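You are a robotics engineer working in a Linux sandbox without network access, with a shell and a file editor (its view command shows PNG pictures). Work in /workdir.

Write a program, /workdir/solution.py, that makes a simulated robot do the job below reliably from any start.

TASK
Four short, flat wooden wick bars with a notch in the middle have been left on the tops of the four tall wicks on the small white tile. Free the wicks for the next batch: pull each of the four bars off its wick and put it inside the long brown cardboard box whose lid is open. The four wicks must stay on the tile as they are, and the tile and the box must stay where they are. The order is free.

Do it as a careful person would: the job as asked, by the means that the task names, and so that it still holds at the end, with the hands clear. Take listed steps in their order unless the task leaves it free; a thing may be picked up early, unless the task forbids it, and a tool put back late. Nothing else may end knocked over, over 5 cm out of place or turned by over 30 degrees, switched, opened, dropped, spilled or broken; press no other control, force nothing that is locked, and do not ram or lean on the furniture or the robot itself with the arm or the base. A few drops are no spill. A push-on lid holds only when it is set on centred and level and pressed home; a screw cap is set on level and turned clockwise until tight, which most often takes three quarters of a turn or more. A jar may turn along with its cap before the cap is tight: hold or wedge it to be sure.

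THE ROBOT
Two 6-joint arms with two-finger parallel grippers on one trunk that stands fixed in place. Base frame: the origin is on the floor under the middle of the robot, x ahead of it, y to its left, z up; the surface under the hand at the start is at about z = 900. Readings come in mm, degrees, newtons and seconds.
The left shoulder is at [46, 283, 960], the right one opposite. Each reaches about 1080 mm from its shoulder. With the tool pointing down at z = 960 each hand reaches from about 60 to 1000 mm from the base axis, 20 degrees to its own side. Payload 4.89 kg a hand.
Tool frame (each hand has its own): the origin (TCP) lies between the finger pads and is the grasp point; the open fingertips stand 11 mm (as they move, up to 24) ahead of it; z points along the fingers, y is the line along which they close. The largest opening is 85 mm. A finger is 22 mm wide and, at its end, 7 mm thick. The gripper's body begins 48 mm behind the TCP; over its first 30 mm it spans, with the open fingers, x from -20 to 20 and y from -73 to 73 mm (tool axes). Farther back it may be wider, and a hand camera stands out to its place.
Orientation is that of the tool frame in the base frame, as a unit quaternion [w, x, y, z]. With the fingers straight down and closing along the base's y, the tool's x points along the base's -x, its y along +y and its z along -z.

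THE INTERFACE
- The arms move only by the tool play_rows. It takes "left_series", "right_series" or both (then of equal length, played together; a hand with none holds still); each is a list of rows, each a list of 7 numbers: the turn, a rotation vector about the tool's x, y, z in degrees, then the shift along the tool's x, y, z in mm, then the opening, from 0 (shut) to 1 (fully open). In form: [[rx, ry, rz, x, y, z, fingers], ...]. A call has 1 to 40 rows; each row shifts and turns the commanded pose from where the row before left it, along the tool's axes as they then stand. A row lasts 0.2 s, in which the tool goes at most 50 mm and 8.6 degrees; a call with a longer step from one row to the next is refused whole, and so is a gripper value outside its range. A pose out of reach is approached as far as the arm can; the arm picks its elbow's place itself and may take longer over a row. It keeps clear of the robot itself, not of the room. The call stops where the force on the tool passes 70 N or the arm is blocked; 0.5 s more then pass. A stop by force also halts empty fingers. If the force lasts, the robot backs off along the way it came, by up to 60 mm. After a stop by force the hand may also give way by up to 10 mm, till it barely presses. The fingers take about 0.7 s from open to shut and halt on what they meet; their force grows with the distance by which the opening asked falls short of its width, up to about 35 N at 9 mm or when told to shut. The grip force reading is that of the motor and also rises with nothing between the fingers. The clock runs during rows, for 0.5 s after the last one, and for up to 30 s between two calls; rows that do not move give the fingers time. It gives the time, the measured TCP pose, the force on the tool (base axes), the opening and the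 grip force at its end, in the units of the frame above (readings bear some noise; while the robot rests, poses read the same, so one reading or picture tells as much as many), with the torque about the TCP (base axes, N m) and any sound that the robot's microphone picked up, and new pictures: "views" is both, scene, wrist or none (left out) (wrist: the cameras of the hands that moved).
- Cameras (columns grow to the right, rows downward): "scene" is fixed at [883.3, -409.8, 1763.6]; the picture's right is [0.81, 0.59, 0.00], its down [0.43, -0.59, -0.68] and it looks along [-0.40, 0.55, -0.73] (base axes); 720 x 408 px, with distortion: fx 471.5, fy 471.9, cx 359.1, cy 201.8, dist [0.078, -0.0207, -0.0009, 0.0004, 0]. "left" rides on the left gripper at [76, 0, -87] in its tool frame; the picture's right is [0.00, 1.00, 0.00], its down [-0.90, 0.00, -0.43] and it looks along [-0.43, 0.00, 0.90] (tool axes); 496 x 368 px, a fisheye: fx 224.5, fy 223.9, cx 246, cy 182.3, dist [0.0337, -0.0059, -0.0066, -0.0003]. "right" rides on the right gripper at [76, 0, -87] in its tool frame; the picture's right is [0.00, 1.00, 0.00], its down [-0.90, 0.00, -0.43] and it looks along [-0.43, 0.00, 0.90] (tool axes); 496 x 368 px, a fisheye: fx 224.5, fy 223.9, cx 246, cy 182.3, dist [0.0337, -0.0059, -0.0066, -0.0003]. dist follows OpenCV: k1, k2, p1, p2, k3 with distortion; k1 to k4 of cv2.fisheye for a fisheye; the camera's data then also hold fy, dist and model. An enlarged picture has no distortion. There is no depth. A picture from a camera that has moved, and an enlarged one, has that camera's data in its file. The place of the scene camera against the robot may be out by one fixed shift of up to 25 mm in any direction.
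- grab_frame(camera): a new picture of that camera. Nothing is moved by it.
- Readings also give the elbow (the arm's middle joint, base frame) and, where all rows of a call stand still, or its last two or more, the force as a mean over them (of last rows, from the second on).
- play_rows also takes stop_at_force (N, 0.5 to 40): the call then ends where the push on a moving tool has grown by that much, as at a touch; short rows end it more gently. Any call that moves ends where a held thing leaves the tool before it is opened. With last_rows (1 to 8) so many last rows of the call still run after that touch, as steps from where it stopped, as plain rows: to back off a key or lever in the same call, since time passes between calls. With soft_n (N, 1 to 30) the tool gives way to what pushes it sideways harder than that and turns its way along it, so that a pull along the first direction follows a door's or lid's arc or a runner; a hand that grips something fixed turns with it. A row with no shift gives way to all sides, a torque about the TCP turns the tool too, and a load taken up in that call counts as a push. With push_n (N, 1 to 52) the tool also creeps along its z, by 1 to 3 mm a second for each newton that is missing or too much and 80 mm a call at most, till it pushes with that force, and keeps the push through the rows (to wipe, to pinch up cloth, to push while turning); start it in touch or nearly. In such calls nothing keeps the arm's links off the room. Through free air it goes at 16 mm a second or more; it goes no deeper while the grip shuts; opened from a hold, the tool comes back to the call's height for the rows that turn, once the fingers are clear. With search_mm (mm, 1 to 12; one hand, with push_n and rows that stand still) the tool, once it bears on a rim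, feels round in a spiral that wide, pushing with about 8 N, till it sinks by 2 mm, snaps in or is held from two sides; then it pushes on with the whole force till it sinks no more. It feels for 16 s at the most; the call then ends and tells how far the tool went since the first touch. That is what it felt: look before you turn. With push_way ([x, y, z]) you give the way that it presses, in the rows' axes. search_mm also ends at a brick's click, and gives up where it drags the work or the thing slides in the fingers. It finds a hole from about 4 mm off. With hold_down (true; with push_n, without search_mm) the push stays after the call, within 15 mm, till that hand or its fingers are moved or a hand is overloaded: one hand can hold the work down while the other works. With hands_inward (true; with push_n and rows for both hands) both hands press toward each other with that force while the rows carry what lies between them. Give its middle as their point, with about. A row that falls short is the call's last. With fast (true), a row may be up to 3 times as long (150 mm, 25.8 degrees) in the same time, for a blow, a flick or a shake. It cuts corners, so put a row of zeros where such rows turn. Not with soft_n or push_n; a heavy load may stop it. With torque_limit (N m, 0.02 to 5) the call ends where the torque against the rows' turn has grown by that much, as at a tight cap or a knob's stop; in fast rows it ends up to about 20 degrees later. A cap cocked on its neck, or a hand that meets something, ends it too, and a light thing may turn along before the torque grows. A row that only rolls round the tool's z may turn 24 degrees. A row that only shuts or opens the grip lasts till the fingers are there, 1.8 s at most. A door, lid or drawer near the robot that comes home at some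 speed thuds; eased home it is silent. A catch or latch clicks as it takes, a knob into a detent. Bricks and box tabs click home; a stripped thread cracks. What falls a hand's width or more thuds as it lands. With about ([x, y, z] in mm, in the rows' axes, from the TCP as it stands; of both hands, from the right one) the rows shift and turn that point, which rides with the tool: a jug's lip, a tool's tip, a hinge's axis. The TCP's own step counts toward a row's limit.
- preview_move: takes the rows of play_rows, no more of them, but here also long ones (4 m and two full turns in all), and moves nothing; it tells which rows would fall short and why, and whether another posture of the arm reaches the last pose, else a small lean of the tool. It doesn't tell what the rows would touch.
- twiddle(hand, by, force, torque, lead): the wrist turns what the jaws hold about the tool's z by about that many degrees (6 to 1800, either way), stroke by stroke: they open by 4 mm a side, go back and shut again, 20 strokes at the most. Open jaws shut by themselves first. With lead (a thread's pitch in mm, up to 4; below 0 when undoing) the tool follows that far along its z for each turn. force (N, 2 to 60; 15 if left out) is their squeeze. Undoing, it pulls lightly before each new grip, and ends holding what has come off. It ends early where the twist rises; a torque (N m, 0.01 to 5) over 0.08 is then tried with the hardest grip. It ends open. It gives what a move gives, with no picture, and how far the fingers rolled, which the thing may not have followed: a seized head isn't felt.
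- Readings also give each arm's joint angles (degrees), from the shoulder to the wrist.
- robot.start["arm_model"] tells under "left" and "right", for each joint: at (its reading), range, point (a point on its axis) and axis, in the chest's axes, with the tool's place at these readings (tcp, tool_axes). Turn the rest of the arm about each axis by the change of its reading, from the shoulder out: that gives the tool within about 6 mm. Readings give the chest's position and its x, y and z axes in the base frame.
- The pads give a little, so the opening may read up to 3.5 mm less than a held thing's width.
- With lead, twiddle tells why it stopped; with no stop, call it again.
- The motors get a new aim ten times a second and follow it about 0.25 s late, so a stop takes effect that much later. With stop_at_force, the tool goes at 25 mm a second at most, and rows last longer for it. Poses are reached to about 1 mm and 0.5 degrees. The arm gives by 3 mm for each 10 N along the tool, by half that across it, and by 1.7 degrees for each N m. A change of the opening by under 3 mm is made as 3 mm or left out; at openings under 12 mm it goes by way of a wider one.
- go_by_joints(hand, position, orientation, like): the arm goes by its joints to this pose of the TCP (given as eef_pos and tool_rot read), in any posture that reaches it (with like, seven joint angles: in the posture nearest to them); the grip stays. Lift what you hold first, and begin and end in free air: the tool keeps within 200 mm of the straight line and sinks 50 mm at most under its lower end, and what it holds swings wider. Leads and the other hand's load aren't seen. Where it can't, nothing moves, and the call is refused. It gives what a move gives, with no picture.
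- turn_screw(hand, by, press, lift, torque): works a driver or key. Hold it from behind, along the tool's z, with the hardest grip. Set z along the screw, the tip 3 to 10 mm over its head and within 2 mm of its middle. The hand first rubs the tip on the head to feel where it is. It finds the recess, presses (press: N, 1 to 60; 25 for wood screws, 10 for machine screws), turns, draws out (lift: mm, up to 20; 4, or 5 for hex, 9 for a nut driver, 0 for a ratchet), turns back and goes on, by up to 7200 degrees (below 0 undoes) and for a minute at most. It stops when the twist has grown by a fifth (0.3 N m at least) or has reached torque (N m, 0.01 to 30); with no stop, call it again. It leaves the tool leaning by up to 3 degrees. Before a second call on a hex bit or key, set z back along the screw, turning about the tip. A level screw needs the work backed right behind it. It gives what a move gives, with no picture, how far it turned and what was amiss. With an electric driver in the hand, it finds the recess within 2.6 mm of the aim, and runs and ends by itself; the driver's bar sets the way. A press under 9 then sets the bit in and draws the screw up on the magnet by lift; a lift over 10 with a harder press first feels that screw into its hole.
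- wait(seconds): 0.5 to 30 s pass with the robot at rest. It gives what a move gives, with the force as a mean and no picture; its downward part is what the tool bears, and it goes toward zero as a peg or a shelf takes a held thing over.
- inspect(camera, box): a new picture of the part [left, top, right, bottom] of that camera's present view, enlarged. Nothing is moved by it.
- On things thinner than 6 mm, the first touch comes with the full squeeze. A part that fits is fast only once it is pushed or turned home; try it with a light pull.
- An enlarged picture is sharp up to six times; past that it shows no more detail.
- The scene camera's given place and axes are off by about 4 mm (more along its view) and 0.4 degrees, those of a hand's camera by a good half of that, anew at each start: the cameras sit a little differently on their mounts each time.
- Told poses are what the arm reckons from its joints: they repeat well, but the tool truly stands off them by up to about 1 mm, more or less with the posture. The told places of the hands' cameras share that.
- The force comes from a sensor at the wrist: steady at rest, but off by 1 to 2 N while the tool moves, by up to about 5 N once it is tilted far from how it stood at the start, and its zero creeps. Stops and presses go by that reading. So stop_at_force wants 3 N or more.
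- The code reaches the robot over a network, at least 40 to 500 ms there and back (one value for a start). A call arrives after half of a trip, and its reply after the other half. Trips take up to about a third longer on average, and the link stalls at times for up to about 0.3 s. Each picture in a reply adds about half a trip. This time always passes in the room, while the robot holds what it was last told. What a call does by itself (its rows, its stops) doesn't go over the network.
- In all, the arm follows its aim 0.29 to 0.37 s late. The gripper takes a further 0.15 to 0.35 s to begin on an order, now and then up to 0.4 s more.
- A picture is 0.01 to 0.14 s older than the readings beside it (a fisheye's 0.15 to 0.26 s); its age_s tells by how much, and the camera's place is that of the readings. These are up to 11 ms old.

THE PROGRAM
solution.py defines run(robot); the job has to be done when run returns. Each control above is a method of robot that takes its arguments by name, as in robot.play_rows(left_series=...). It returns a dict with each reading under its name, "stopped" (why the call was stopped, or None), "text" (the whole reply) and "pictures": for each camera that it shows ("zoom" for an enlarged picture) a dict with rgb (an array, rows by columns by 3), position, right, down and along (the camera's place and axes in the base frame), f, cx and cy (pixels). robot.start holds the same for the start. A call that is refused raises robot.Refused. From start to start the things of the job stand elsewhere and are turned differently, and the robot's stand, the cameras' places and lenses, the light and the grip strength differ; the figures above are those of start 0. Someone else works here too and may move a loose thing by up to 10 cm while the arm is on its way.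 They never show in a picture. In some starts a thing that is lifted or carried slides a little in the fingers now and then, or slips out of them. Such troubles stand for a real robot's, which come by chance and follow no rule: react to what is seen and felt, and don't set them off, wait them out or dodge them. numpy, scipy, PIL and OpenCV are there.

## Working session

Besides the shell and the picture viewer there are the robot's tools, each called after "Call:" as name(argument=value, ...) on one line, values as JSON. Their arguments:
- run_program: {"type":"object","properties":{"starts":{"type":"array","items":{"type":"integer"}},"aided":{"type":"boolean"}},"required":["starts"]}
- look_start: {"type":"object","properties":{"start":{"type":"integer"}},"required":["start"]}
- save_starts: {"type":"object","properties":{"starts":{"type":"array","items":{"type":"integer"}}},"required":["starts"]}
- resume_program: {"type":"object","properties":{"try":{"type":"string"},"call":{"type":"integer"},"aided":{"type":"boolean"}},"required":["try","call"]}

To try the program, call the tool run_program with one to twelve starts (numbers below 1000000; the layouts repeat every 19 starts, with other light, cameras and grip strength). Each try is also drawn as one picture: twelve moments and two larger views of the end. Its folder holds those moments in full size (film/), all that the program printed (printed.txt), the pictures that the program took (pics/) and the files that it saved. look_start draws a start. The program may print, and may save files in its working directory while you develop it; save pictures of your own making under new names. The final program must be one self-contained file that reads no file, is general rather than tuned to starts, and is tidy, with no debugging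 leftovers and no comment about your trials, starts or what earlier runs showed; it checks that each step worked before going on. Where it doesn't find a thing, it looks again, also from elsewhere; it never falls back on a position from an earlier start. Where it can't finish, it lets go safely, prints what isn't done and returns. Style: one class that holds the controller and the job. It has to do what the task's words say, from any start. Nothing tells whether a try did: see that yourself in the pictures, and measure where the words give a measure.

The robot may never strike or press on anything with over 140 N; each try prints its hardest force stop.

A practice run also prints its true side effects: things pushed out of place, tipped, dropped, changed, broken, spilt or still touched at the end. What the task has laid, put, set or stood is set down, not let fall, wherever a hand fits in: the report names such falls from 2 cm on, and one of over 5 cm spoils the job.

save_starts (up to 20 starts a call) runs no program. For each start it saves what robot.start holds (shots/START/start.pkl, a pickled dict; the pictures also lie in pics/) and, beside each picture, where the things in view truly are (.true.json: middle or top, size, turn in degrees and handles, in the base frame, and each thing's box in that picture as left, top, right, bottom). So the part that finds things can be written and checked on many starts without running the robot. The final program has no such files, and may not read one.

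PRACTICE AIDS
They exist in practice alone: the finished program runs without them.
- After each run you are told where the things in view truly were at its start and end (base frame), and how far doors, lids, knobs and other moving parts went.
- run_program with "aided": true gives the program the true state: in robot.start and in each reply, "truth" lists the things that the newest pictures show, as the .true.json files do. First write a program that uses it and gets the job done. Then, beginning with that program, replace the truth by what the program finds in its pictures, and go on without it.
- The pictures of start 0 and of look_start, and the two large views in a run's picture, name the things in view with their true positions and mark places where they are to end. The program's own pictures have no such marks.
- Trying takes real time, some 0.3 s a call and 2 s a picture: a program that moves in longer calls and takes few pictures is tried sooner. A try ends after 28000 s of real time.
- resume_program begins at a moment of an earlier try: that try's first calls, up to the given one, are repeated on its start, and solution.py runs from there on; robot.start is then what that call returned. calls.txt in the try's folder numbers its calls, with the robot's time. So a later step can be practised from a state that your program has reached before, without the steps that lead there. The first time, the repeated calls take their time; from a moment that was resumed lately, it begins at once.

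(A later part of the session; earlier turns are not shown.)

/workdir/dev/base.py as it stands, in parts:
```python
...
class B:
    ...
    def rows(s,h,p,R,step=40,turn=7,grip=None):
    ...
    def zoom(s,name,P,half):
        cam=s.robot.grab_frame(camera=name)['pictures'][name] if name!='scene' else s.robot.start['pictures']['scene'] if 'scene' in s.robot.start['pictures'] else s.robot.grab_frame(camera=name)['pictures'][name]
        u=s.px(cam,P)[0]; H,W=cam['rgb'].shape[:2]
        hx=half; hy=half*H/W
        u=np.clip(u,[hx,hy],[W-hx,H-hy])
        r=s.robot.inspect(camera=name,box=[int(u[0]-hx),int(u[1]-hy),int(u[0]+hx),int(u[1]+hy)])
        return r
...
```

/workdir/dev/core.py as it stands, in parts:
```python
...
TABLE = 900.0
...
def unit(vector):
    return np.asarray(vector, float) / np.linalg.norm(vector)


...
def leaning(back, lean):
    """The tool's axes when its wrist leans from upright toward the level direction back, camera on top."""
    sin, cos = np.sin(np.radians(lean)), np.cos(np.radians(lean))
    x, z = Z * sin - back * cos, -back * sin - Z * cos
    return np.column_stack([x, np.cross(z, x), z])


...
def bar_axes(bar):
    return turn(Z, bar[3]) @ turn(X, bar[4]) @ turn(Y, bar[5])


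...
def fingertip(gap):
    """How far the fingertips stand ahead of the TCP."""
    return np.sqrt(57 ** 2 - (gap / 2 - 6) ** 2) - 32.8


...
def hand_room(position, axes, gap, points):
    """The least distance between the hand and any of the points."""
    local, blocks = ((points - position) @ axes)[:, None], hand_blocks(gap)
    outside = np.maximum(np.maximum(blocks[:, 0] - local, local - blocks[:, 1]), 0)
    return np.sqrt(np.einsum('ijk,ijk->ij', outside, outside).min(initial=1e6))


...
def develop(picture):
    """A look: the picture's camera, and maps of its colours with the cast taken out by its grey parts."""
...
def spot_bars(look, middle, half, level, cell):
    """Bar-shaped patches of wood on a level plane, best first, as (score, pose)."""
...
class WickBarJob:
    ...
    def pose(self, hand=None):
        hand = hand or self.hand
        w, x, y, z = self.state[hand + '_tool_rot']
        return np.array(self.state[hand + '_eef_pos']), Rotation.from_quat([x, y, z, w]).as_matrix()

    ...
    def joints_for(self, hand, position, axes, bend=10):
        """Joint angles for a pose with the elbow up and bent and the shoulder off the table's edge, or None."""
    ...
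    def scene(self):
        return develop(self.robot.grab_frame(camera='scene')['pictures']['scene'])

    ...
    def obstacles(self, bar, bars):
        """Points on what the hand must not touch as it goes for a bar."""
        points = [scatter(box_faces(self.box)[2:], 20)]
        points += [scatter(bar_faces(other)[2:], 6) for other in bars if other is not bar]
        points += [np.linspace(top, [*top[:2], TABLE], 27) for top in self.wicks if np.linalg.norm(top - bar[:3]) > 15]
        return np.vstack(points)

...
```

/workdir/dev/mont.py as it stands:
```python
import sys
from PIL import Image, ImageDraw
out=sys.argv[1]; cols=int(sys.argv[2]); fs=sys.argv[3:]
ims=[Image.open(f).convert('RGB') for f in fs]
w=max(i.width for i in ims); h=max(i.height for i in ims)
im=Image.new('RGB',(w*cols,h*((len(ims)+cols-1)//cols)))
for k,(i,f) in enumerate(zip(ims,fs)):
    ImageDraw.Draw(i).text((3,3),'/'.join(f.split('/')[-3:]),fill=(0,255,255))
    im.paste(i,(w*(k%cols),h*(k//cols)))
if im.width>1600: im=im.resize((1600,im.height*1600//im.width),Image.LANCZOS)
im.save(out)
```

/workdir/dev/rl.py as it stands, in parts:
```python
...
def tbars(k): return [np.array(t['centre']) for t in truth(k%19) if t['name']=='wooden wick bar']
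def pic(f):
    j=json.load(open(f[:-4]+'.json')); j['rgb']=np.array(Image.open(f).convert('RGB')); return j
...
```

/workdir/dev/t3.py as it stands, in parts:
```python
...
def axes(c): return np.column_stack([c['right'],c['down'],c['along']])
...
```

```bash
cd /workdir && for k in 23 24 22; do echo == $k; grep -E "held|release|touch|^bars|place" runs/015_start$k/verbose.txt | cut -c1-150; done; python3 dev/mont.py /tmp/m.png 3 $(for k in 23 24 22; do ls runs/015_start$k/pics/*zoom.png | tail -2 | head -1; done) $(for k in 23 24 22; do ls runs/015_start$k/pics/*zoom.png | tail -1; done)
```

```text
== 23
bars 4 left [-1.  -0.  -3.3] 20.3 [[872, 74, 1057, 5], [816, 167, 1058, 3], [811, 60, 1056, 4], [866, 168, 1057, 5]]
  held 1.0 [  -0.6    0.    14.    90.1  -52.2 -180.2] was [  -0.4    0.    13.5   90.   -52.5 -180. ]
  touch 76.2 [374.5 -87.5 964.3] [0.4, -0.3, 1.5]
  release at [374.5 -87.5 964.3] 76.2
place True 84.3
  held 1.0 [  -0.5    0.1   13.6   90.   -52.1 -180.2] was [  -0.7    0.    13.6   90.   -52.1 -180. ]
  touch 139.2 [ 371.6 -111.8  963.7] [-0.1, -0.3, 1.3]
  release at [ 371.6 -111.8  963.7] 139.2
place True 147.3
  held 1.0 [  -1.     0.1   14.3   89.7  -52.5 -179.9] was [  -0.7    0.    14.    90.   -52.9 -180. ]
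  touch 206.5 [375.7 -87.8 977.2] [0.6, -0.4, 0.1]
  release at [375.7 -87.8 977.2] 206.5
place True 214.9
  held 1.0 [  -0.     0.    13.1   89.5  -50.9 -179.8] was [  -0.7    0.    13.2   90.   -50.5 -180. ]
  touch 272.1 [ 372.3 -112.1  973.1] [0.6, -0.3, 0.5]
  release at [ 372.3 -112.1  973.1] 272.1
place True 280.4
bars 0 left [-1.  -0.  -3.3] 292.0 []
== 24
bars 4 left [-2.4  0.4  3.1] 17.9 [[816, 217, 1058, 4], [872, 124, 1057, 5], [810, 112, 1059, 5], [865, 219, 1058, 4]]
  held 1.0 [  -0.    -0.    13.3   90.   -51.8 -180.2] was [   0.2    0.    13.6   90.   -51.9 -180. ]
  touch 57.7 [276.5  76.1 963.8] [-0.1, -0.2, 0.7]
  release at [276.5  76.1 963.8] 57.7
place True 64.7
  held 0.98 [  -0.    -0.    14.3   90.   -51.5 -180.1] was [   0.4    0.    14.4   90.   -51.8 -180. ]
  touch 106.2 [299.9  74.2 965.8] [0.3, -0.4, 1.2]
  release at [299.9  74.2 965.8] 106.2
place True 113.0
  held 0.98 [   0.4   -0.    15.5   89.7  -52.9 -179.9] was [   0.3    0.    14.3   90.   -52.6 -180. ]
  touch 157.2 [277.2  76.3 979.6] [0.1, -0.2, 0.5]
  release at [277.2  76.3 979.6] 157.2
place True 164.2
  held 0.98 [   0.    -0.    14.2   89.8  -51.8 -179.8] was [   0.1    0.    14.6   90.   -51.8 -180. ]
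  touch 205.4 [300.4  74.5 976.9] [-0.1, -0.1, 0.3]
  release at [300.4  74.5 976.9] 205.4
place True 212.5
bars 0 left [-2.4  0.4  3.1] 220.4 []
== 22
bars 4 left [-0.2 -1.   2.8] 19.6 [[972, -27, 1057, 4], [915, 67, 1058, 3], [966, 68, 1057, 3], [910, -39, 1059, 3]]
  held 0.98 [  -0.9    0.2   15.2   90.9  -58.8 -180.2] was [   0.3    0.    14.9   90.   -59.4 -180. ]
  touch 62.0 [ 460.8 -235.1  969. ] [0.5, 0.3, 0.2]
  release at [ 460.8 -235.1  969. ] 62.0
place True 69.6
  held 1.0 [   0.3    0.1   15.4   90.2  -52.7 -179.9] was [   0.4    0.    15.1   90.   -52.2 -180. ]
  touch 113.1 [ 453.9 -213.4  966. ] [1.1, 0.1, 0.9]
  release at [ 453.9 -213.4  966. ] 113.1
place True 120.6
  held 1.0 [   2.2    0.1    6.7   90.3  -58.1 -180. ] was [   0.9    0.     8.2   90.   -57.8 -180. ]
  touch 169.6 [ 458.6 -236.5  973.2] [0.4, 0.4, 0.3]
  release at [ 458.6 -236.5  973.2] 169.6
place True 177.0
  held 1.0 [  -0.     0.1   10.1   90.3  -55.1 -180.2] was [  -0.1    0.    11.4   90.   -57.5 -180. ]
  touch 222.3 [ 451.3 -213.5  975.6] [-0.1, 0.3, 0.6]
  release at [ 451.3 -213.5  975.6] 222.3
place True 229.8
bars 0 left [-0.2 -1.   2.8] 236.1 []
```

View /tmp/m.png

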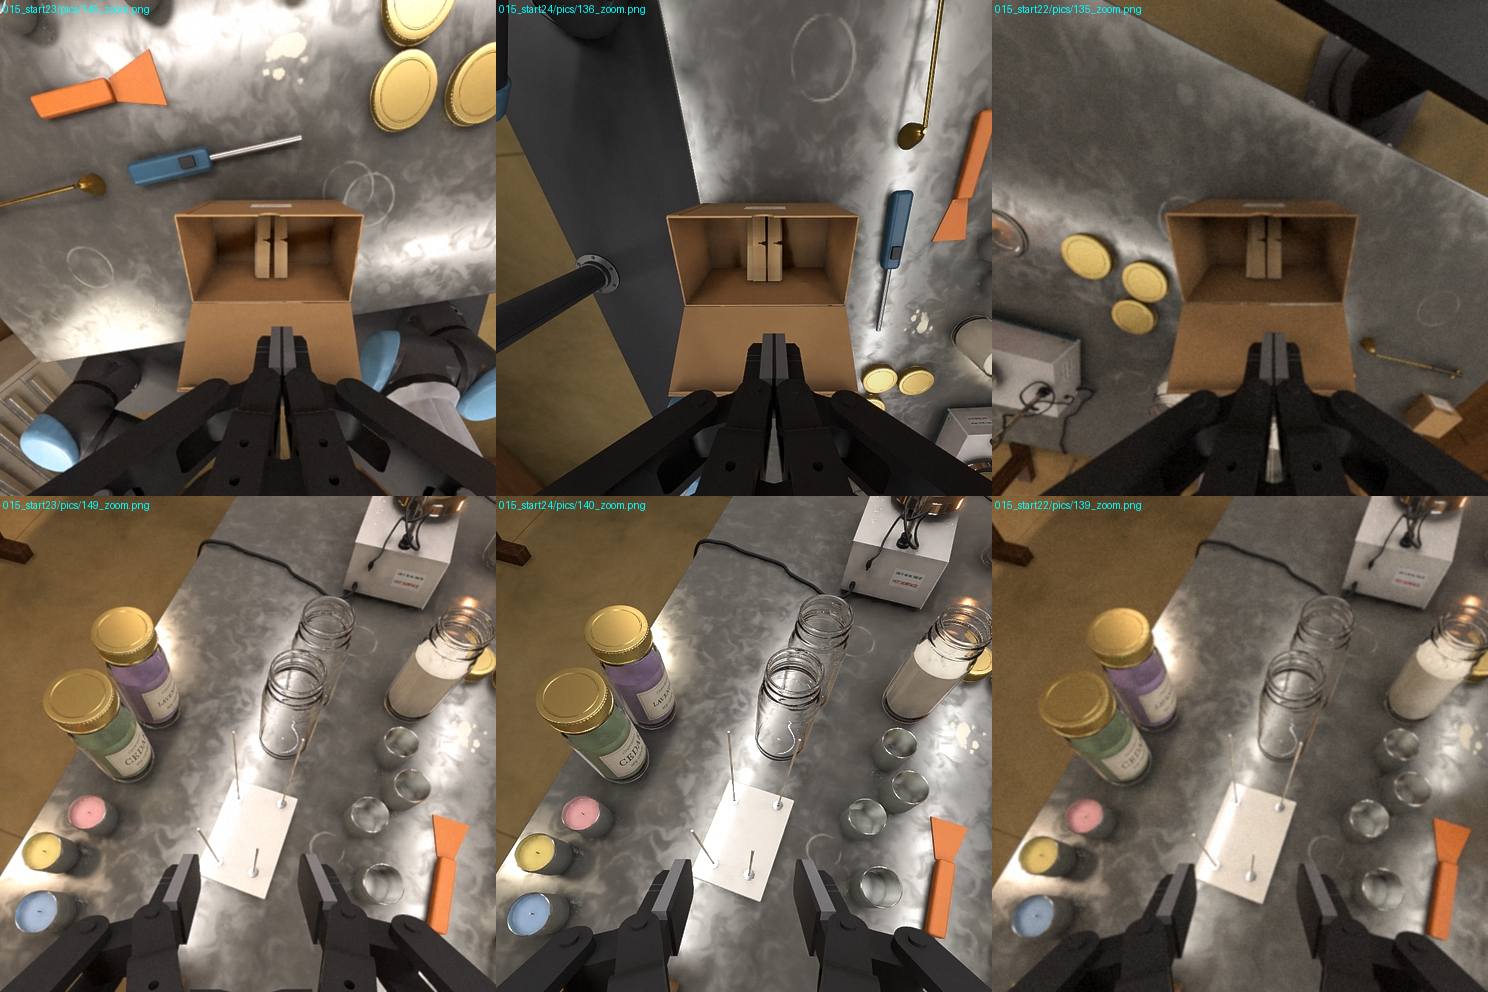

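```bash
cd /workdir && cat > dev/drop.py <<'EOF'
class Drop(Dev):
    picks = 0; due = False
    def pick(s, g):
        ok = super().pick(g)
        if not hasattr(s, 'rng'): s.rng = np.random.default_rng(int(abs(sum(s.robot.start['left_eef_pos'])) * 10) + int(s.robot.start['pictures']['scene']['rgb'].sum()) % 1000)
        s.picks += ok; s.due = ok and s.picks in (2, 4)
        return ok
    def play(s, rows, **o):
        if s.due and sum(np.linalg.norm(r[3:6]) for r in rows) > 200:
            s.due = False; n = max(1, int((len(rows) - 2) * s.rng.uniform(0.1, 0.9)))
            super().play(rows[:n]); print('DROP at', s.pose()[0], 'call clock', s.state['clock'])
            s.gap[s.hand] = 30; super().play([[0] * 6] * 4); s.gap[s.hand] = 0; super().play([[0] * 6] * 4)
            return False
        return super().play(rows, **o)
def run(robot):
    Drop(robot).run()
EOF
cat dev/core.py dev/tail.py dev/drop.py > solution.py
```

```text
(no output)
```

Call:
run_program(starts=[0,1,21,30])

```text
start 0: the program ran to its end; ended at 680 s after 291 calls; force stops 0; side effects: none; picture: runs/016_start0/film.png
truly, at the start (base frame, mm): wooden wick bar middle [810.0, 11.0, 1058.0], turned -90.0 degrees; two-jar gift box middle [303.0, 25.0, 969.0], turned -88.0 degrees; wooden wick bar middle [871.0, 24.0, 1058.0], turned -90.0 degrees; wooden wick bar middle [815.0, 117.0, 1058.0], turned -90.0 degrees; wooden wick bar middle [865.0, 119.0, 1058.0], turned -90.0 degrees; two-jar gift box lid middle [384.0, 28.0, 1083.0], turned to 125.0 degrees (shut 0.0, open 125.0); small gift box lid middle [597.0, 325.0, 949.0], turned to -0.0 degrees (shut 0.0, open 125.0); candle snuffer middle [485.0, 210.0, 920.0], turned -90.0 degrees; small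 gift box middle [600.0, 325.0, 924.0], turned -90.0 degrees; snuffer bell middle [485.0, 90.0, 914.0], turned to 0.2 degrees (shut 0.0, open 85.0); plastic wax spatula middle [575.0, 30.0, 906.0], turned -90.0 degrees; candle tin middle [662.0, 80.0, 918.0], turned -90.0 degrees; lighter button middle [485.0, -58.0, 923.0], slid to -0.0 (shut 0.0, open 4.0); long candle lighter middle [485.0, -91.0, 910.0], turned -90.0 degrees; tabbed wick middle [815.0, 117.0, 982.0], turned -90.0 degrees; tall gift box lid middle [896.0, 315.0, 1039.0], turned to -0.0 degrees (shut 0.0, open 125.0)
truly, at the end (base frame, mm): wooden wick bar middle [300.0, 6.0, 935.0], turned -179.0 degrees; two-jar gift box middle [299.0, 23.0, 969.0], turned -88.0 degrees; wooden wick bar middle [299.0, 35.0, 935.0], turned -178.0 degrees; wooden wick bar middle [299.0, 39.0, 939.0], turned -179.0 degrees; wooden wick bar middle [299.0, 13.0, 939.0], turned -178.0 degrees; probe cord middle [767.0, -477.0, 1088.0]; glass jar middle [508.0, -560.0, 964.0], turned -90.0 degrees; gold jar lid middle [495.0, -430.0, 908.0], turned -90.0 degrees; small gift box lid middle [597.0, 325.0, 949.0], turned to -0.0 degrees (shut 0.0, open 125.0); gold jar lid middle [506.0, -338.0, 908.0], turned -90.0 degrees
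truly, parts that move: two-jar gift box lid turns from 0 (shut) to 125 (open) degrees: 125 at the start, 125 to 125 on the way, 125 at the end; small gift box lid turns from 0 (shut) to 125 (open) degrees: -0 at the start, -0 to -0 on the way, -0 at the end; snuffer bell turns from 0 (shut) to 85 (open) degrees: 0.2 at the start, -0.1 to 23.4 on the way, 23.4 at the end; lighter button slides from 0 (shut) to 4 (open) mm: -0 at the start, -0 to -0 on the way, -0 at the end; tall gift box lid turns from 0 (shut) to 125 (open) degrees: -0 at the start, -0 to -0 on the way, -0 at the end; probe arm slides from 25 (shut) to 0 (open) mm: 25 at the start, 25 to 25 on the way, 25 at the end
DROP at [ 497.8  169.5 1205.6] call clock 96.2
place False 100.6
DROP at [ 508.1  172.5 1203.2] call clock 200.7
place False 204.8
fallen 265.5 [array([439.9, 215.1, 897.3,  36.3,  -6.2,  -0.3]), array([431.3, 173.9, 905.5, 230.2,  -1.3,  -0.1])]
pick [431. 174.] 0.0 False 27.8
fallen 311.2 [array([439.7, 215.5, 899.2,  35.8,  -8.6,   0. ]), array([431.2, 174.3, 909.6, 230.3,  -4.1,  -0.1])]
pick [431. 174.] 0.0 False 28.1
fallen 394.7 [array([434.4, 217. , 904.5,  36.9,   0.2,   0.1]), array([420.1, 169.1, 913.7, 228.6,  -6.2,  -0.7])]
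pick [420. 169.] 0.0 False 28.1
fallen 445.6 [array([434.5, 217.9, 900.6,  35.8,  -8.4,   0. ]), array([412.6, 160.5, 911.8, 223.8,  -5.5,  -0. ])]
pick [413. 161.] 7.5 False 30.7
fallen 493.8 [array([435.1, 217.7, 898.9,  36.4,  -4.3,  -0.1]), array([412.6, 160.4, 908.4, 223.7,  -3.3,  -0. ])]
pick [413. 160.] 7.5 False 30.7
fallen 542.2 [array([435.2, 217.4, 901.2,  36.8,  -1.3,   0.2]), array([418.7, 167.5, 913.6, 230.3,  -6.5,   0.4])]
4 of 4 bars were set in the box.

start 1: the program ran to its end; ended at 915 s after 367 calls; force stops 0; side effects: none; picture: runs/016_start1/film.png
truly, at the start (base frame, mm): wooden wick bar middle [810.0, -39.0, 1058.0], turned -90.0 degrees; two-jar gift box middle [333.0, -61.0, 969.0], turned -156.0 degrees; wooden wick bar middle [871.0, -26.0, 1058.0], turned -90.0 degrees; wooden wick bar middle [815.0, 67.0, 1058.0], turned -90.0 degrees; wooden wick bar middle [865.0, 69.0, 1058.0], turned -90.0 degrees; two-jar gift box lid middle [366.0, -134.0, 1083.0], turned to 125.0 degrees (shut 0.0, open 125.0); small gift box lid middle [597.0, 275.0, 949.0], turned to -0.0 degrees (shut 0.0, open 125.0); candle snuffer middle [485.0, 160.0, 920.0], turned -90.0 degrees; small gift box middle [600.0, 275.0, 924.0], turned -90.0 degrees; snuffer bell middle [485.0, 40.0, 914.0], turned to 0.2 degrees (shut 0.0, open 85.0); lighter button middle [485.0, -108.0, 923.0], slid to -0.0 (shut 0.0, open 4.0); long candle lighter middle [485.0, -141.0, 910.0], turned -90.0 degrees; candle tin middle [662.0, 30.0, 918.0], turned -90.0 degrees; plastic wax spatula middle [575.0, -20.0, 906.0], turned -90.0 degrees; tall gift box lid middle [896.0, 265.0, 1039.0], turned to -0.0 degrees (shut 0.0, open 125.0); tabbed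 wick middle [815.0, 67.0, 982.0], turned -90.0 degrees
truly, at the end (base frame, mm): two-jar gift box middle [332.0, -62.0, 969.0], turned -156.0 degrees; wooden wick bar middle [631.0, 5.0, 901.0], turned 93.0 degrees; wooden wick bar middle [324.0, -66.0, 939.0], turned 114.0 degrees; large star knob middle [726.0, -518.0, 1188.0], turned to 0.0 degrees (shut 0.0, open 180.0); boss head middle [756.0, -513.0, 1183.0], slid to 40.0 (shut 40.0, open 60.0); two-jar gift box lid middle [366.0, -135.0, 1083.0], turned to 125.0 degrees (shut 0.0, open 125.0); small star knob middle [783.0, -513.0, 1184.0], turned to 0.0 degrees (shut 0.0, open 180.0); probe arm middle [747.0, -624.0, 1181.0], slid to 25.0 (shut 25.0, open 0.0); temperature probe middle [747.0, -636.0, 1123.0], turned -90.0 degrees; probe cord middle [767.0, -527.0, 1088.0]; gold jar lid middle [506.0, -388.0, 908.0], turned -90.0 degrees; gold jar lid middle [495.0, -480.0, 908.0], turned -90.0 degrees; glass jar middle [508.0, -610.0, 964.0], turned -90.0 degrees
truly, parts that move: two-jar gift box lid turns from 0 (shut) to 125 (open) degrees: 125 at the start, 125 to 125 on the way, 125 at the end; small gift box lid turns from 0 (shut) to 125 (open) degrees: -0 at the start, -0 to -0 on the way, -0 at the end; snuffer bell turns from 0 (shut) to 85 (open) degrees: 0.2 at the start, 0.2 to 0.3 on the way, 0.3 at the end; lighter button slides from 0 (shut) to 4 (open) mm: -0 at the start, -0 to -0 on the way, -0 at the end; tall gift box lid turns from 0 (shut) to 125 (open) degrees: -0 at the start, -0 to -0 on the way, -0 at the end; large star knob turns from 0 (shut) to 180 (open) degrees: 0 at the start, 0 to 0 on the way, 0 at the end; boss head slides from 40 (shut) to 60 (open) mm: 40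 at the start, 40 to 40 on the way, 40 at the end; small star knob turns from 0 (shut) to 180 (open) degrees: 0 at the start, 0 to 0 on the way, 0 at the end
DROP at [ 564.9   33.8 1205.6] call clock 100.1
place False 104.6
DROP at [ 514.6   14.2 1204. ] call clock 212.9
place False 217.1
fallen 287.0 [array([632.7,   4.4, 907.5, 183. ,  -4.2,  -0.1]), array([513.4, -13.7, 904.1, 230.5,   1.3,  -0.3])]
pick [633.   4.] 0.0 False 27.2
fallen 323.4 [array([632.2,   4.3, 902.5, 183.3,  -0.6,  -0.4]), array([512.8, -12.9, 905.3, 230.8,   5.5,   0.7])]
pick [513. -13.] 0.0 False 28.2
fallen 406.4 [array([633.3,   5.9, 903.3, 183.3,  -0.3,   0.3]), array([514.1, -11.2, 908.3, 231. ,   6.1,   0.7])]
pick [514. -11.] 0.0 False 28.2
fallen 455.8 [array([633.2,   5.5, 903.3, 183.3,  -0.6,  -0.2]), array([514. , -11.5, 908.1, 231. ,   6.1,   0.6])]
pick [514. -12.] 0.0 False 28.2
fallen 503.3 [array([633.2,   5.4, 903.5, 183.5,  -1.1,   0.1]), array([514. , -11.6, 908.1, 231. ,   6.4,   0.6])]
pick [633.   5.] 0.0 False 28.2
fallen 621.8 [array([633. ,   5.6, 903.2, 183.3,  -0.5,   0.1])]
pick [633.   6.] 0.0 False 28.2
fallen 667.9 [array([633.5,   5.8, 902.7, 183.2,  -0.2,   0.1])]
pick [634.   6.] 0.0 False 28.2
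fallen 719.0 [array([633.3,   5.7, 903.4, 183.2,   0.1,   0.2])]
pick [633.   6.] 0.0 False 28.2
fallen 765.6 [array([633.1,   5.6, 904. , 183.4,  -0.7,   0.1])]
pick [633.   6.] 0.0 False 28.2
fallen 812.6 [array([633.1,   5.7, 903. , 183.2,  -0.3,  -0.1])]
pick [633.   6.] 0.0 False 28.2
fallen 859.3 [array([633. ,   5.4, 903.6, 183.3,  -0.5,   0.2])]
pick [633.   5.] 0.0 False 28.2
fallen 909.0 [array([633. ,   5.6, 904. , 183.3,  -0.4,  -0.1])]
Not done: 1 fallen bar(s) could not be picked up.
3 of 4 bars were set in the box.

start 21: the program ran to its end; ended at 449 s after 192 calls; force stops 0; side effects: none; picture: runs/016_start21/film.png
truly, at the start (base frame, mm): wooden wick bar middle [860.0, -39.0, 1058.0], turned -90.0 degrees; two-jar gift box middle [371.0, -59.0, 969.0], turned 153.0 degrees; wooden wick bar middle [921.0, -26.0, 1058.0], turned -90.0 degrees; wooden wick bar middle [865.0, 67.0, 1058.0], turned -90.0 degrees; wooden wick bar middle [915.0, 69.0, 1058.0], turned -90.0 degrees; two-jar gift box lid middle [335.0, -131.0, 1083.0], turned to 125.0 degrees (shut 0.0, open 125.0); lighter button middle [535.0, -108.0, 923.0], slid to -0.0 (shut 0.0, open 4.0); small gift box lid middle [647.0, 275.0, 949.0], turned to -0.0 degrees (shut 0.0, open 125.0); candle snuffer middle [535.0, 160.0, 920.0], turned -90.0 degrees; long candle lighter middle [535.0, -141.0, 910.0], turned -90.0 degrees; small gift box middle [650.0, 275.0, 924.0], turned -90.0 degrees; snuffer bell middle [535.0, 40.0, 914.0], turned to 0.2 degrees (shut 0.0, open 85.0); plastic wax spatula middle [625.0, -20.0, 906.0], turned -90.0 degrees; candle tin middle [702.0, -112.0, 918.0], turned -90.0 degrees; plain jar candle middle [720.0, -280.0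, 964.0], turned -90.0 degrees; gold jar lid middle [556.0, -388.0, 908.0], turned -90.0 degrees
truly, at the end (base frame, mm): wooden wick bar middle [355.0, -49.0, 935.0], turned 63.0 degrees; two-jar gift box middle [369.0, -56.0, 969.0], turned 153.0 degrees; wooden wick bar middle [384.0, -64.0, 935.0], turned 63.0 degrees; wooden wick bar middle [383.0, -63.0, 939.0], turned -119.0 degrees; wooden wick bar middle [358.0, -51.0, 939.0], turned 61.0 degrees; large star knob middle [776.0, -518.0, 1188.0], turned to 0.0 degrees (shut 0.0, open 180.0); two-jar gift box lid middle [332.0, -128.0, 1083.0], turned to 125.0 degrees (shut 0.0, open 125.0); boss head middle [806.0, -513.0, 1183.0], slid to 40.0 (shut 40.0, open 60.0); small star knob middle [833.0, -513.0, 1184.0], turned to 0.0 degrees (shut 0.0, open 180.0); probe arm middle [797.0, -624.0, 1181.0], slid to 25.0 (shut 25.0, open 0.0)
truly, parts that move: two-jar gift box lid turns from 0 (shut) to 125 (open) degrees: 125 at the start, 125 to 125 on the way, 125 at the end; lighter button slides from 0 (shut) to 4 (open) mm: -0 at the start, -0 to -0 on the way, -0 at the end; small gift box lid turns from 0 (shut) to 125 (open) degrees: -0 at the start, -0 to -0 on the way, -0 at the end; snuffer bell turns from 0 (shut) to 85 (open) degrees: 0.2 at the start, 0.2 to 0.2 on the way, 0.2 at the end; large star knob turns from 0 (shut) to 180 (open) degrees: 0 at the start, 0 to 0 on the way, 0 at the end; boss head slides from 40 (shut) to 60 (open) mm: 40 at the start, 40 to 40 on the way, 40 at the end; small star knob turns from 0 (shut) to 180 (open) degrees: 0 at the start, 0 to 0 on the way, 0 at the end; probe arm slides from 25 (shut) to 0 (open) mm: 25 at the start, 25 to 25 on the way, 25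 at the end
DROP at [ 708.3   39.9 1204.5] call clock 113.6
place False 118.0
DROP at [ 660.9   21.5 1205.9] call clock 225.9
place False 230.3
fallen 314.7 [array([705.5,   1. , 903.2, 252.4,  -0.6,   0.1]), array([680.5,  31.6, 935.1, 103.8, -23. ,   0. ])]
4 of 4 bars were set in the box.

start 30: the program ran to its end; ended at 315 s after 139 calls; force stops 0; side effects: none; picture: runs/016_start30/film.png
truly, at the start (base frame, mm): wooden wick bar middle [910.0, 161.0, 1058.0], turned -90.0 degrees; two-jar gift box middle [487.0, 120.0, 969.0], turned 87.0 degrees; wooden wick bar middle [971.0, 174.0, 1058.0], turned -90.0 degrees; wooden wick bar middle [915.0, 267.0, 1058.0], turned -90.0 degrees; wooden wick bar middle [965.0, 269.0, 1058.0], turned -90.0 degrees; two-jar gift box lid middle [407.0, 124.0, 1083.0], turned to 125.0 degrees (shut 0.0, open 125.0); candle snuffer middle [585.0, 360.0, 920.0], turned -90.0 degrees; snuffer bell middle [585.0, 240.0, 914.0], turned to 0.2 degrees (shut 0.0, open 85.0); small gift box lid middle [697.0, 475.0, 949.0], turned to -0.0 degrees (shut 0.0, open 125.0); lighter button middle [585.0, 92.0, 923.0], slid to -0.0 (shut 0.0, open 4.0)
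truly, at the end (base frame, mm): wooden wick bar middle [487.0, 136.0, 935.0], turned -2.0 degrees; two-jar gift box middle [487.0, 119.0, 969.0], turned 88.0 degrees; wooden wick bar middle [486.0, 107.0, 935.0], turned -2.0 degrees; wooden wick bar middle [522.0, -41.0, 901.0], turned -47.0 degrees; wooden wick bar middle [929.0, 189.0, 908.0], turned -170.0 degrees; two-jar gift box lid middle [406.0, 122.0, 1083.0], turned to 125.0 degrees (shut 0.0, open 125.0); large star knob middle [826.0, -318.0, 1188.0], turned to 0.0 degrees (shut 0.0, open 180.0); glass jar middle [608.0, -410.0, 964.0], turned -90.0 degrees; probe arm middle [847.0, -424.0, 1181.0], slid to 25.0 (shut 25.0, open 0.0); temperature probe middle [847.0, -436.0, 1123.0], turned -90.0 degrees
truly, parts that move: two-jar gift box lid turns from 0 (shut) to 125 (open) degrees: 125 at the start, 125 to 125 on the way, 125 at the end; snuffer bell turns from 0 (shut) to 85 (open) degrees: 0.2 at the start, 0.2 to 0.2 on the way, 0.2 at the end; small gift box lid turns from 0 (shut) to 125 (open) degrees: -0 at the start, -0 to -0 on the way, -0 at the end; lighter button slides from 0 (shut) to 4 (open) mm: -0 at the start, -0 to -0 on the way, -0 at the end; large star knob turns from 0 (shut) to 180 (open) degrees: 0 at the start, 0 to 0 on the way, 0 at the end; probe arm slides from 25 (shut) to 0 (open) mm: 25 at the start, 25 to 25 on the way, 25 at the end; tall gift box lid turns from 0 (shut) to 125 (open) degrees: -0 at the start, -0 to -0 on the way, -0 at the end
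DROP at [ 546.    58.2 1204.6] call clock 105.3
place False 109.4
DROP at [ 766.5  249.4 1205.6] call clock 229.6
place False 233.7
fallen 307.8 [array([935.2, 185. , 902.8, 280.3,   1.2,   0.6])]
Not done: 1 fallen bar(s) could not be picked up.
Not checked: a bar was neither set in the box nor seen outside it; it may have fallen in.
2 of 4 bars were set in the box.
```

```bash
cd /workdir && for k in 0 1 21; do echo == $k; awk '/^bars 0/{f=1} f' runs/016_start$k/verbose.txt | grep -v seebox | head -28 | cut -c1-170; done; cat runs/016_start1/calls.txt | awk '$2>286 && $2<385' | tr '\n' ';'
```

```text
== 0
bars 0 left [-0.3  2.1  0.5] 225.2 []
bars 0 left [-0.3  2.1  0.5] 251.8 []
 grasp left [431. 174.] cost 0.0 [-4.3  0.  36.7] None q4 158.6 t 298.9
bars 0 right [ 0.4  3.9 -2.5] 340.1 []
 grasp right [431. 174.] cost 0.0 [-4.6  0.  36.4] [429.4 176.8 902.7 230.4   0.8  -0.1] q4 81.4 t 371.2
  touch 373.6 [449.3 158.2 926.3] [0.1, 0.8, 1.6]
 grasp right [420. 169.] cost 0.0 [-4.7  0.  36.3] [423.1 168.7 902.7 228.8   1.   -0.1] q4 84.2 t 422.4
  touch 424.7 [443.8 149.6 925.7] [-0.3, 0.5, 1.2]
 grasp right [413. 161.] cost 7.5 [-5.8  1.2 36.6] [415.5 159.7 902.5 224.    0.7  -0.5] q4 86.5 t 470.6
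  touch 472.3 [436.  139.1 927.4] [0.5, 0.2, 1.4]
 grasp right [413. 160.] cost 7.5 [-5.7  1.2 36.7] [415.6 159.7 902.7 224.    0.9  -0.5] q4 87.0 t 519.0
  touch 521.3 [435.4 139.8 925.7] [-0.1, 0.0, 1.1]
 grasp right [419. 168.] cost 0.0 [-4.7  0.  36.3] [421.4 166.5 902.6 230.4   1.    0. ] q4 83.5 t 567.6
  touch 569.9 [442.1 148.1 924.7] [0.0, 0.5, 1.3]
pick [419. 168.] 0.0 True 18.1
  held 0.92 [  -3.    -0.2   35.4   89.5  -53.8 -180. ] was [  -1.5    0.    35.6   90.   -54.6 -180. ]
  release at [299.   14.4 975.9] 600.2
place True 607.8
 grasp right [435. 217.] cost 7.5 [-5.5  1.2 37. ] [437.1 217.2 903.2  36.9  -1.3   0.6] q4 83.3 t 635.5
  touch 638.9 [453.3 196.7 923.5] [-0.1, 0.1, 1.6]
pick [435. 217.] 7.5 True 18.5
  held 0.98 [ -1.8   1.5  33.8 -84.1  50.5 180. ] was [  0.7   0.   33.4 -90.   51.9 180. ]
  touch 668.4 [297.7  37.8 975.9] [-0.7, 0.5, 0.5]
  release at [297.7  37.8 975.9] 668.4
place True 676.0
== 1
bars 0 left [ 0.2  1.7 -2.2] 239.8 []
bars 0 left [ 0.2  1.7 -2.2] 267.5 []
  touch 307.1 [628.   49.8 960.6] [0.5, -2.5, 3.0]
 grasp left [633.   4.] cost 0.0 [-4.2 -0.  36.8] None q4 103.4 t 307.1
bars 0 right [-5.6 -1.6  4.4] 352.6 []
 grasp right [513. -13.] cost 0.0 [-4.1 -0.  36.9] [513.6 -12.9 902.3 230.3   1.1   0.7] q4 87.1 t 384.2
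  touch 386.1 [527.7 -27.5 931.4] [-0.1, 0.4, 1.6]
 grasp right [514. -11.] cost 0.0 [-4.1 -0.  36.9] [513.7 -12.9 902.4 230.3   1.2   0.7] q4 87.4 t 433.5
  touch 436.0 [527.8 -27.6 930.5] [-0.5, 0.4, 0.7]
 grasp right [514. -12.] cost 0.0 [-4.1 -0.  36.9] [513.8 -12.9 902.  230.3   0.9   0.7] q4 87.4 t 480.9
  touch 483.3 [527.9 -27.2 930. ] [0.3, 0.1, 0.4]
 grasp right [514. -12.] cost 0.0 [-4.1  0.  36.9] [513.8 -12.8 902.4 230.3   0.6   1. ] q4 87.4 t 528.9
  touch 532.5 [528.2 -27.2 924.6] [0.0, 0.2, 1.0]
pick [514. -12.] 0.0 True 17.9
  held 1.0 [   1.7    0.1   31.3   90.6  -41.6 -180. ] was [   0.7    0.    30.4   90.   -41.2 -180. ]
  touch 562.9 [324.  -67.2 968.6] [-0.3, 0.5, 0.6]
  release at [324.  -67.2 968.6] 562.9
place True 570.6
 grasp right [633.   5.] cost 0.0 [-4.4 -0.  36.6] [631.5   4.  901.8 183.    1.3   0.1] q4 100.4 t 599.1
  touch 601.0 [631.8 -21.  929.4] [-0.5, -0.6, -0.3]
 grasp right [633.   6.] cost 0.0 [-4.4 -0.  36.6] [631.6   4.  901.9 183.    1.3  -0. ] q4 100.5 t 645.6
  touch 647.6 [631.9 -20.3 929.2] [-0.7, -0.8, -0.2]
 grasp right [634.   6.] cost 0.0 [-4.4  0.  36.6] [631.4   3.7 901.9 183.    1.4  -0.1] q4 100.5 t 696.1
  touch 698.3 [632.4 -19.8 929.1] [-0.9, -0.4, -0.5]
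 grasp right [633.   6.] cost 0.0 [-4.4  0.  36.6] [631.4   3.7 901.8 183.    1.2  -0.1] q4 100.4 t 742.7
  touch 745.1 [631.5 -19.8 928.5] [-1.0, -0.3, -0.2]
 grasp right [633.   6.] cost 0.0 [-4.4  0.  36.6] [631.5   3.9 901.4 183.    1.2  -0. ] q4 100.3 t 790.2
  touch 792.3 [632.1 -20.8 929.2] [-1.0, -0.7, -0.3]
== 21
bars 0 left [ 3.1  1.6 -1. ] 252.3 []
bars 0 left [ 3.1  1.6 -1. ] 279.8 []
 grasp left [680.  32.] cost 0.0 [-3.1  0.  37.6] [681.8  32.  934.5 104.6 -35.    0.4] q4 44.3 t 337.9
  touch 341.1 [693.5  34.5 962.7] [0.2, -0.1, 0.7]
pick [680.  32.] 0.0 True 18.5
  held 0.95 [  0.1  -0.3  31.1 -91.5  59.2 180. ] was [ -0.7   0.   31.3 -90.   58.8 180. ]
  release at [360.8 -54.  974.4] 373.1
place True 380.4
 grasp left [705.   1.] cost 5.0 [-4.4  1.2 36.4] [706.3  -0.3 903.2 252.3  -0.2   0.3] q4 103.3 t 402.6
  touch 405.8 [683.9   6.9 924.9] [2.4, -1.5, 1.9]
pick [705.   1.] 5.0 True 18.5
  held 0.97 [ -1.4   1.5  32.3 -83.6  45.4 179.9] was [  0.1   0.   32.3 -90.   46.7 180. ]
  release at [384.1 -63.8 970.4] 436.6
place True 444.2
114 287.0 s play_rows;115 287.4 s inspect;116 292.9 s play_rows;117 301.8 s play_rows;118 303.7 s play_rows;119 304.0 s inspect;120 307.1 s play_rows;121 309.0 s play_rows;122 311.1 s play_rows;123 313.5 s play_rows;124 317.6 s play_rows;125 317.9 s grab_frame;126 323.4 s play_rows;127 323.7 s inspect;128 329.0 s play_rows;129 333.6 s play_rows;130 335.2 s play_rows;131 335.6 s inspect;132 336.1 s inspect;133 339.7 s play_rows;134 340.1 s inspect;135 350.9 s play_rows;136 352.6 s play_rows;137 353.0 s inspect;138 356.1 s play_rows;139 364.1 s play_rows;140 373.0 s play_rows;141 374.9 s play_rows;142 375.2 s inspect;143 378.7 s play_rows;144 379.0 s inspect;145 382.0 s play_rows;146 382.3 s inspect;147 384.2 s play_rows;148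 384.5 s inspect;
```

```bash
cd /workdir && ls runs/016_start30/pics | grep png | tail -9 | tr '\n' ' '; cat > dev/t11.py <<'EOF'
import sys; sys.path.insert(0,'dev')
from rl import *
import pickle
class R: pass
r=R(); r.start=pickle.load(open('shots/11/start.pkl','rb')); j=WickBarJob(r); j.hand='left'
j.box=np.array([487,120,900,87,125.]); j.wicks=[np.array(t,float) for t in tbars(11)]
bar=np.array([935.2,185,902.8,280.3,1.2,0.6]); ob=j.obstacles(bar,[bar])
for end in (1,-1):
    along=end*bar_axes(bar)[:,1]; axes=leaning(unit(along*[1,1,0]),47)
    for off in (14,28,42):
        seat=[-11,0,fingertip(27.5)]-axes.T@(off*along+4*Z); p=bar[:3]-axes@seat
        way=[-b*axes[:,2] for b in (0,32,75)]+[u*Z-75*axes[:,2] for u in (50,100,150)]
        print(along.round(1),off,[round(hand_room(p+s,axes,27.5,ob)) for s in way],j.joints_for('left',p,axes),j.joints_for('right',p,axes))
f=sorted(glob.glob('runs/016_start30/pics/*scene.png'))[-1]; look=develop(pic(f))
print([(round(float(s),2),b[[0,1,3]].round().tolist()) for s,b in spot_bars(look,(650,0),(450,600),TABLE+10,2.0)])
z=sorted(glob.glob('runs/016_start30/pics/*zoom.png'))[-4:]
os.system(f'python3 dev/mont.py /tmp/m.png 3 {f} '+' '.join(z[-2:]))
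EOF
python3 dev/t11.py
```

```text
145_zoom.png 149_zoom.png 152_scene.png 154_zoom.png 158_zoom.png 160_zoom.png 162_zoom.png 165_zoom.png 167_zoom.png [1.  0.2 0. ] 14 [0, 0, 21, 21, 26, 62] None None
[1.  0.2 0. ] 28 [0, 4, 35, 35, 38, 71] None None
[1.  0.2 0. ] 42 [0, 17, 49, 49, 51, 81] None None
[-1.  -0.2 -0. ] 14 [0, 0, 25, 25, 29, 64] [  11.2   48.6    0.    74.8  168.3  105.6 -165. ] [  31.3   76.5    0.    18.6  140.1  105.2 -165.3]
[-1.  -0.2 -0. ] 28 [0, 7, 39, 39, 42, 73] [  11.6   47.2    0.    77.5  169.6  105.8 -164.6] [  31.7   72.3    0.    27.2  144.4  105.4 -165.1]
[-1.  -0.2 -0. ] 42 [0, 21, 53, 53, 55, 83] [  12.    45.9    0.    80.2  170.9  106.2 -164.3] [  32.    69.1    0.    33.7  147.7  105.7 -164.8]
[(0.69, [918.0, 176.0, 280.0]), (0.52, [1094.0, -26.0, 176.0]), (0.32, [306.0, -112.0, 88.0]), (0.31, [554.0, 326.0, 352.0]), (0.31, [512.0, -60.0, 44.0]), (0.3, [252.0, 124.0, 104.0]), (0.3, [1082.0, 88.0, 24.0]), (0.28, [874.0, 424.0, 16.0]), (0.26, [1094.0, 98.0, 176.0]), (0.26, [644.0, 136.0, 0.0])]
```

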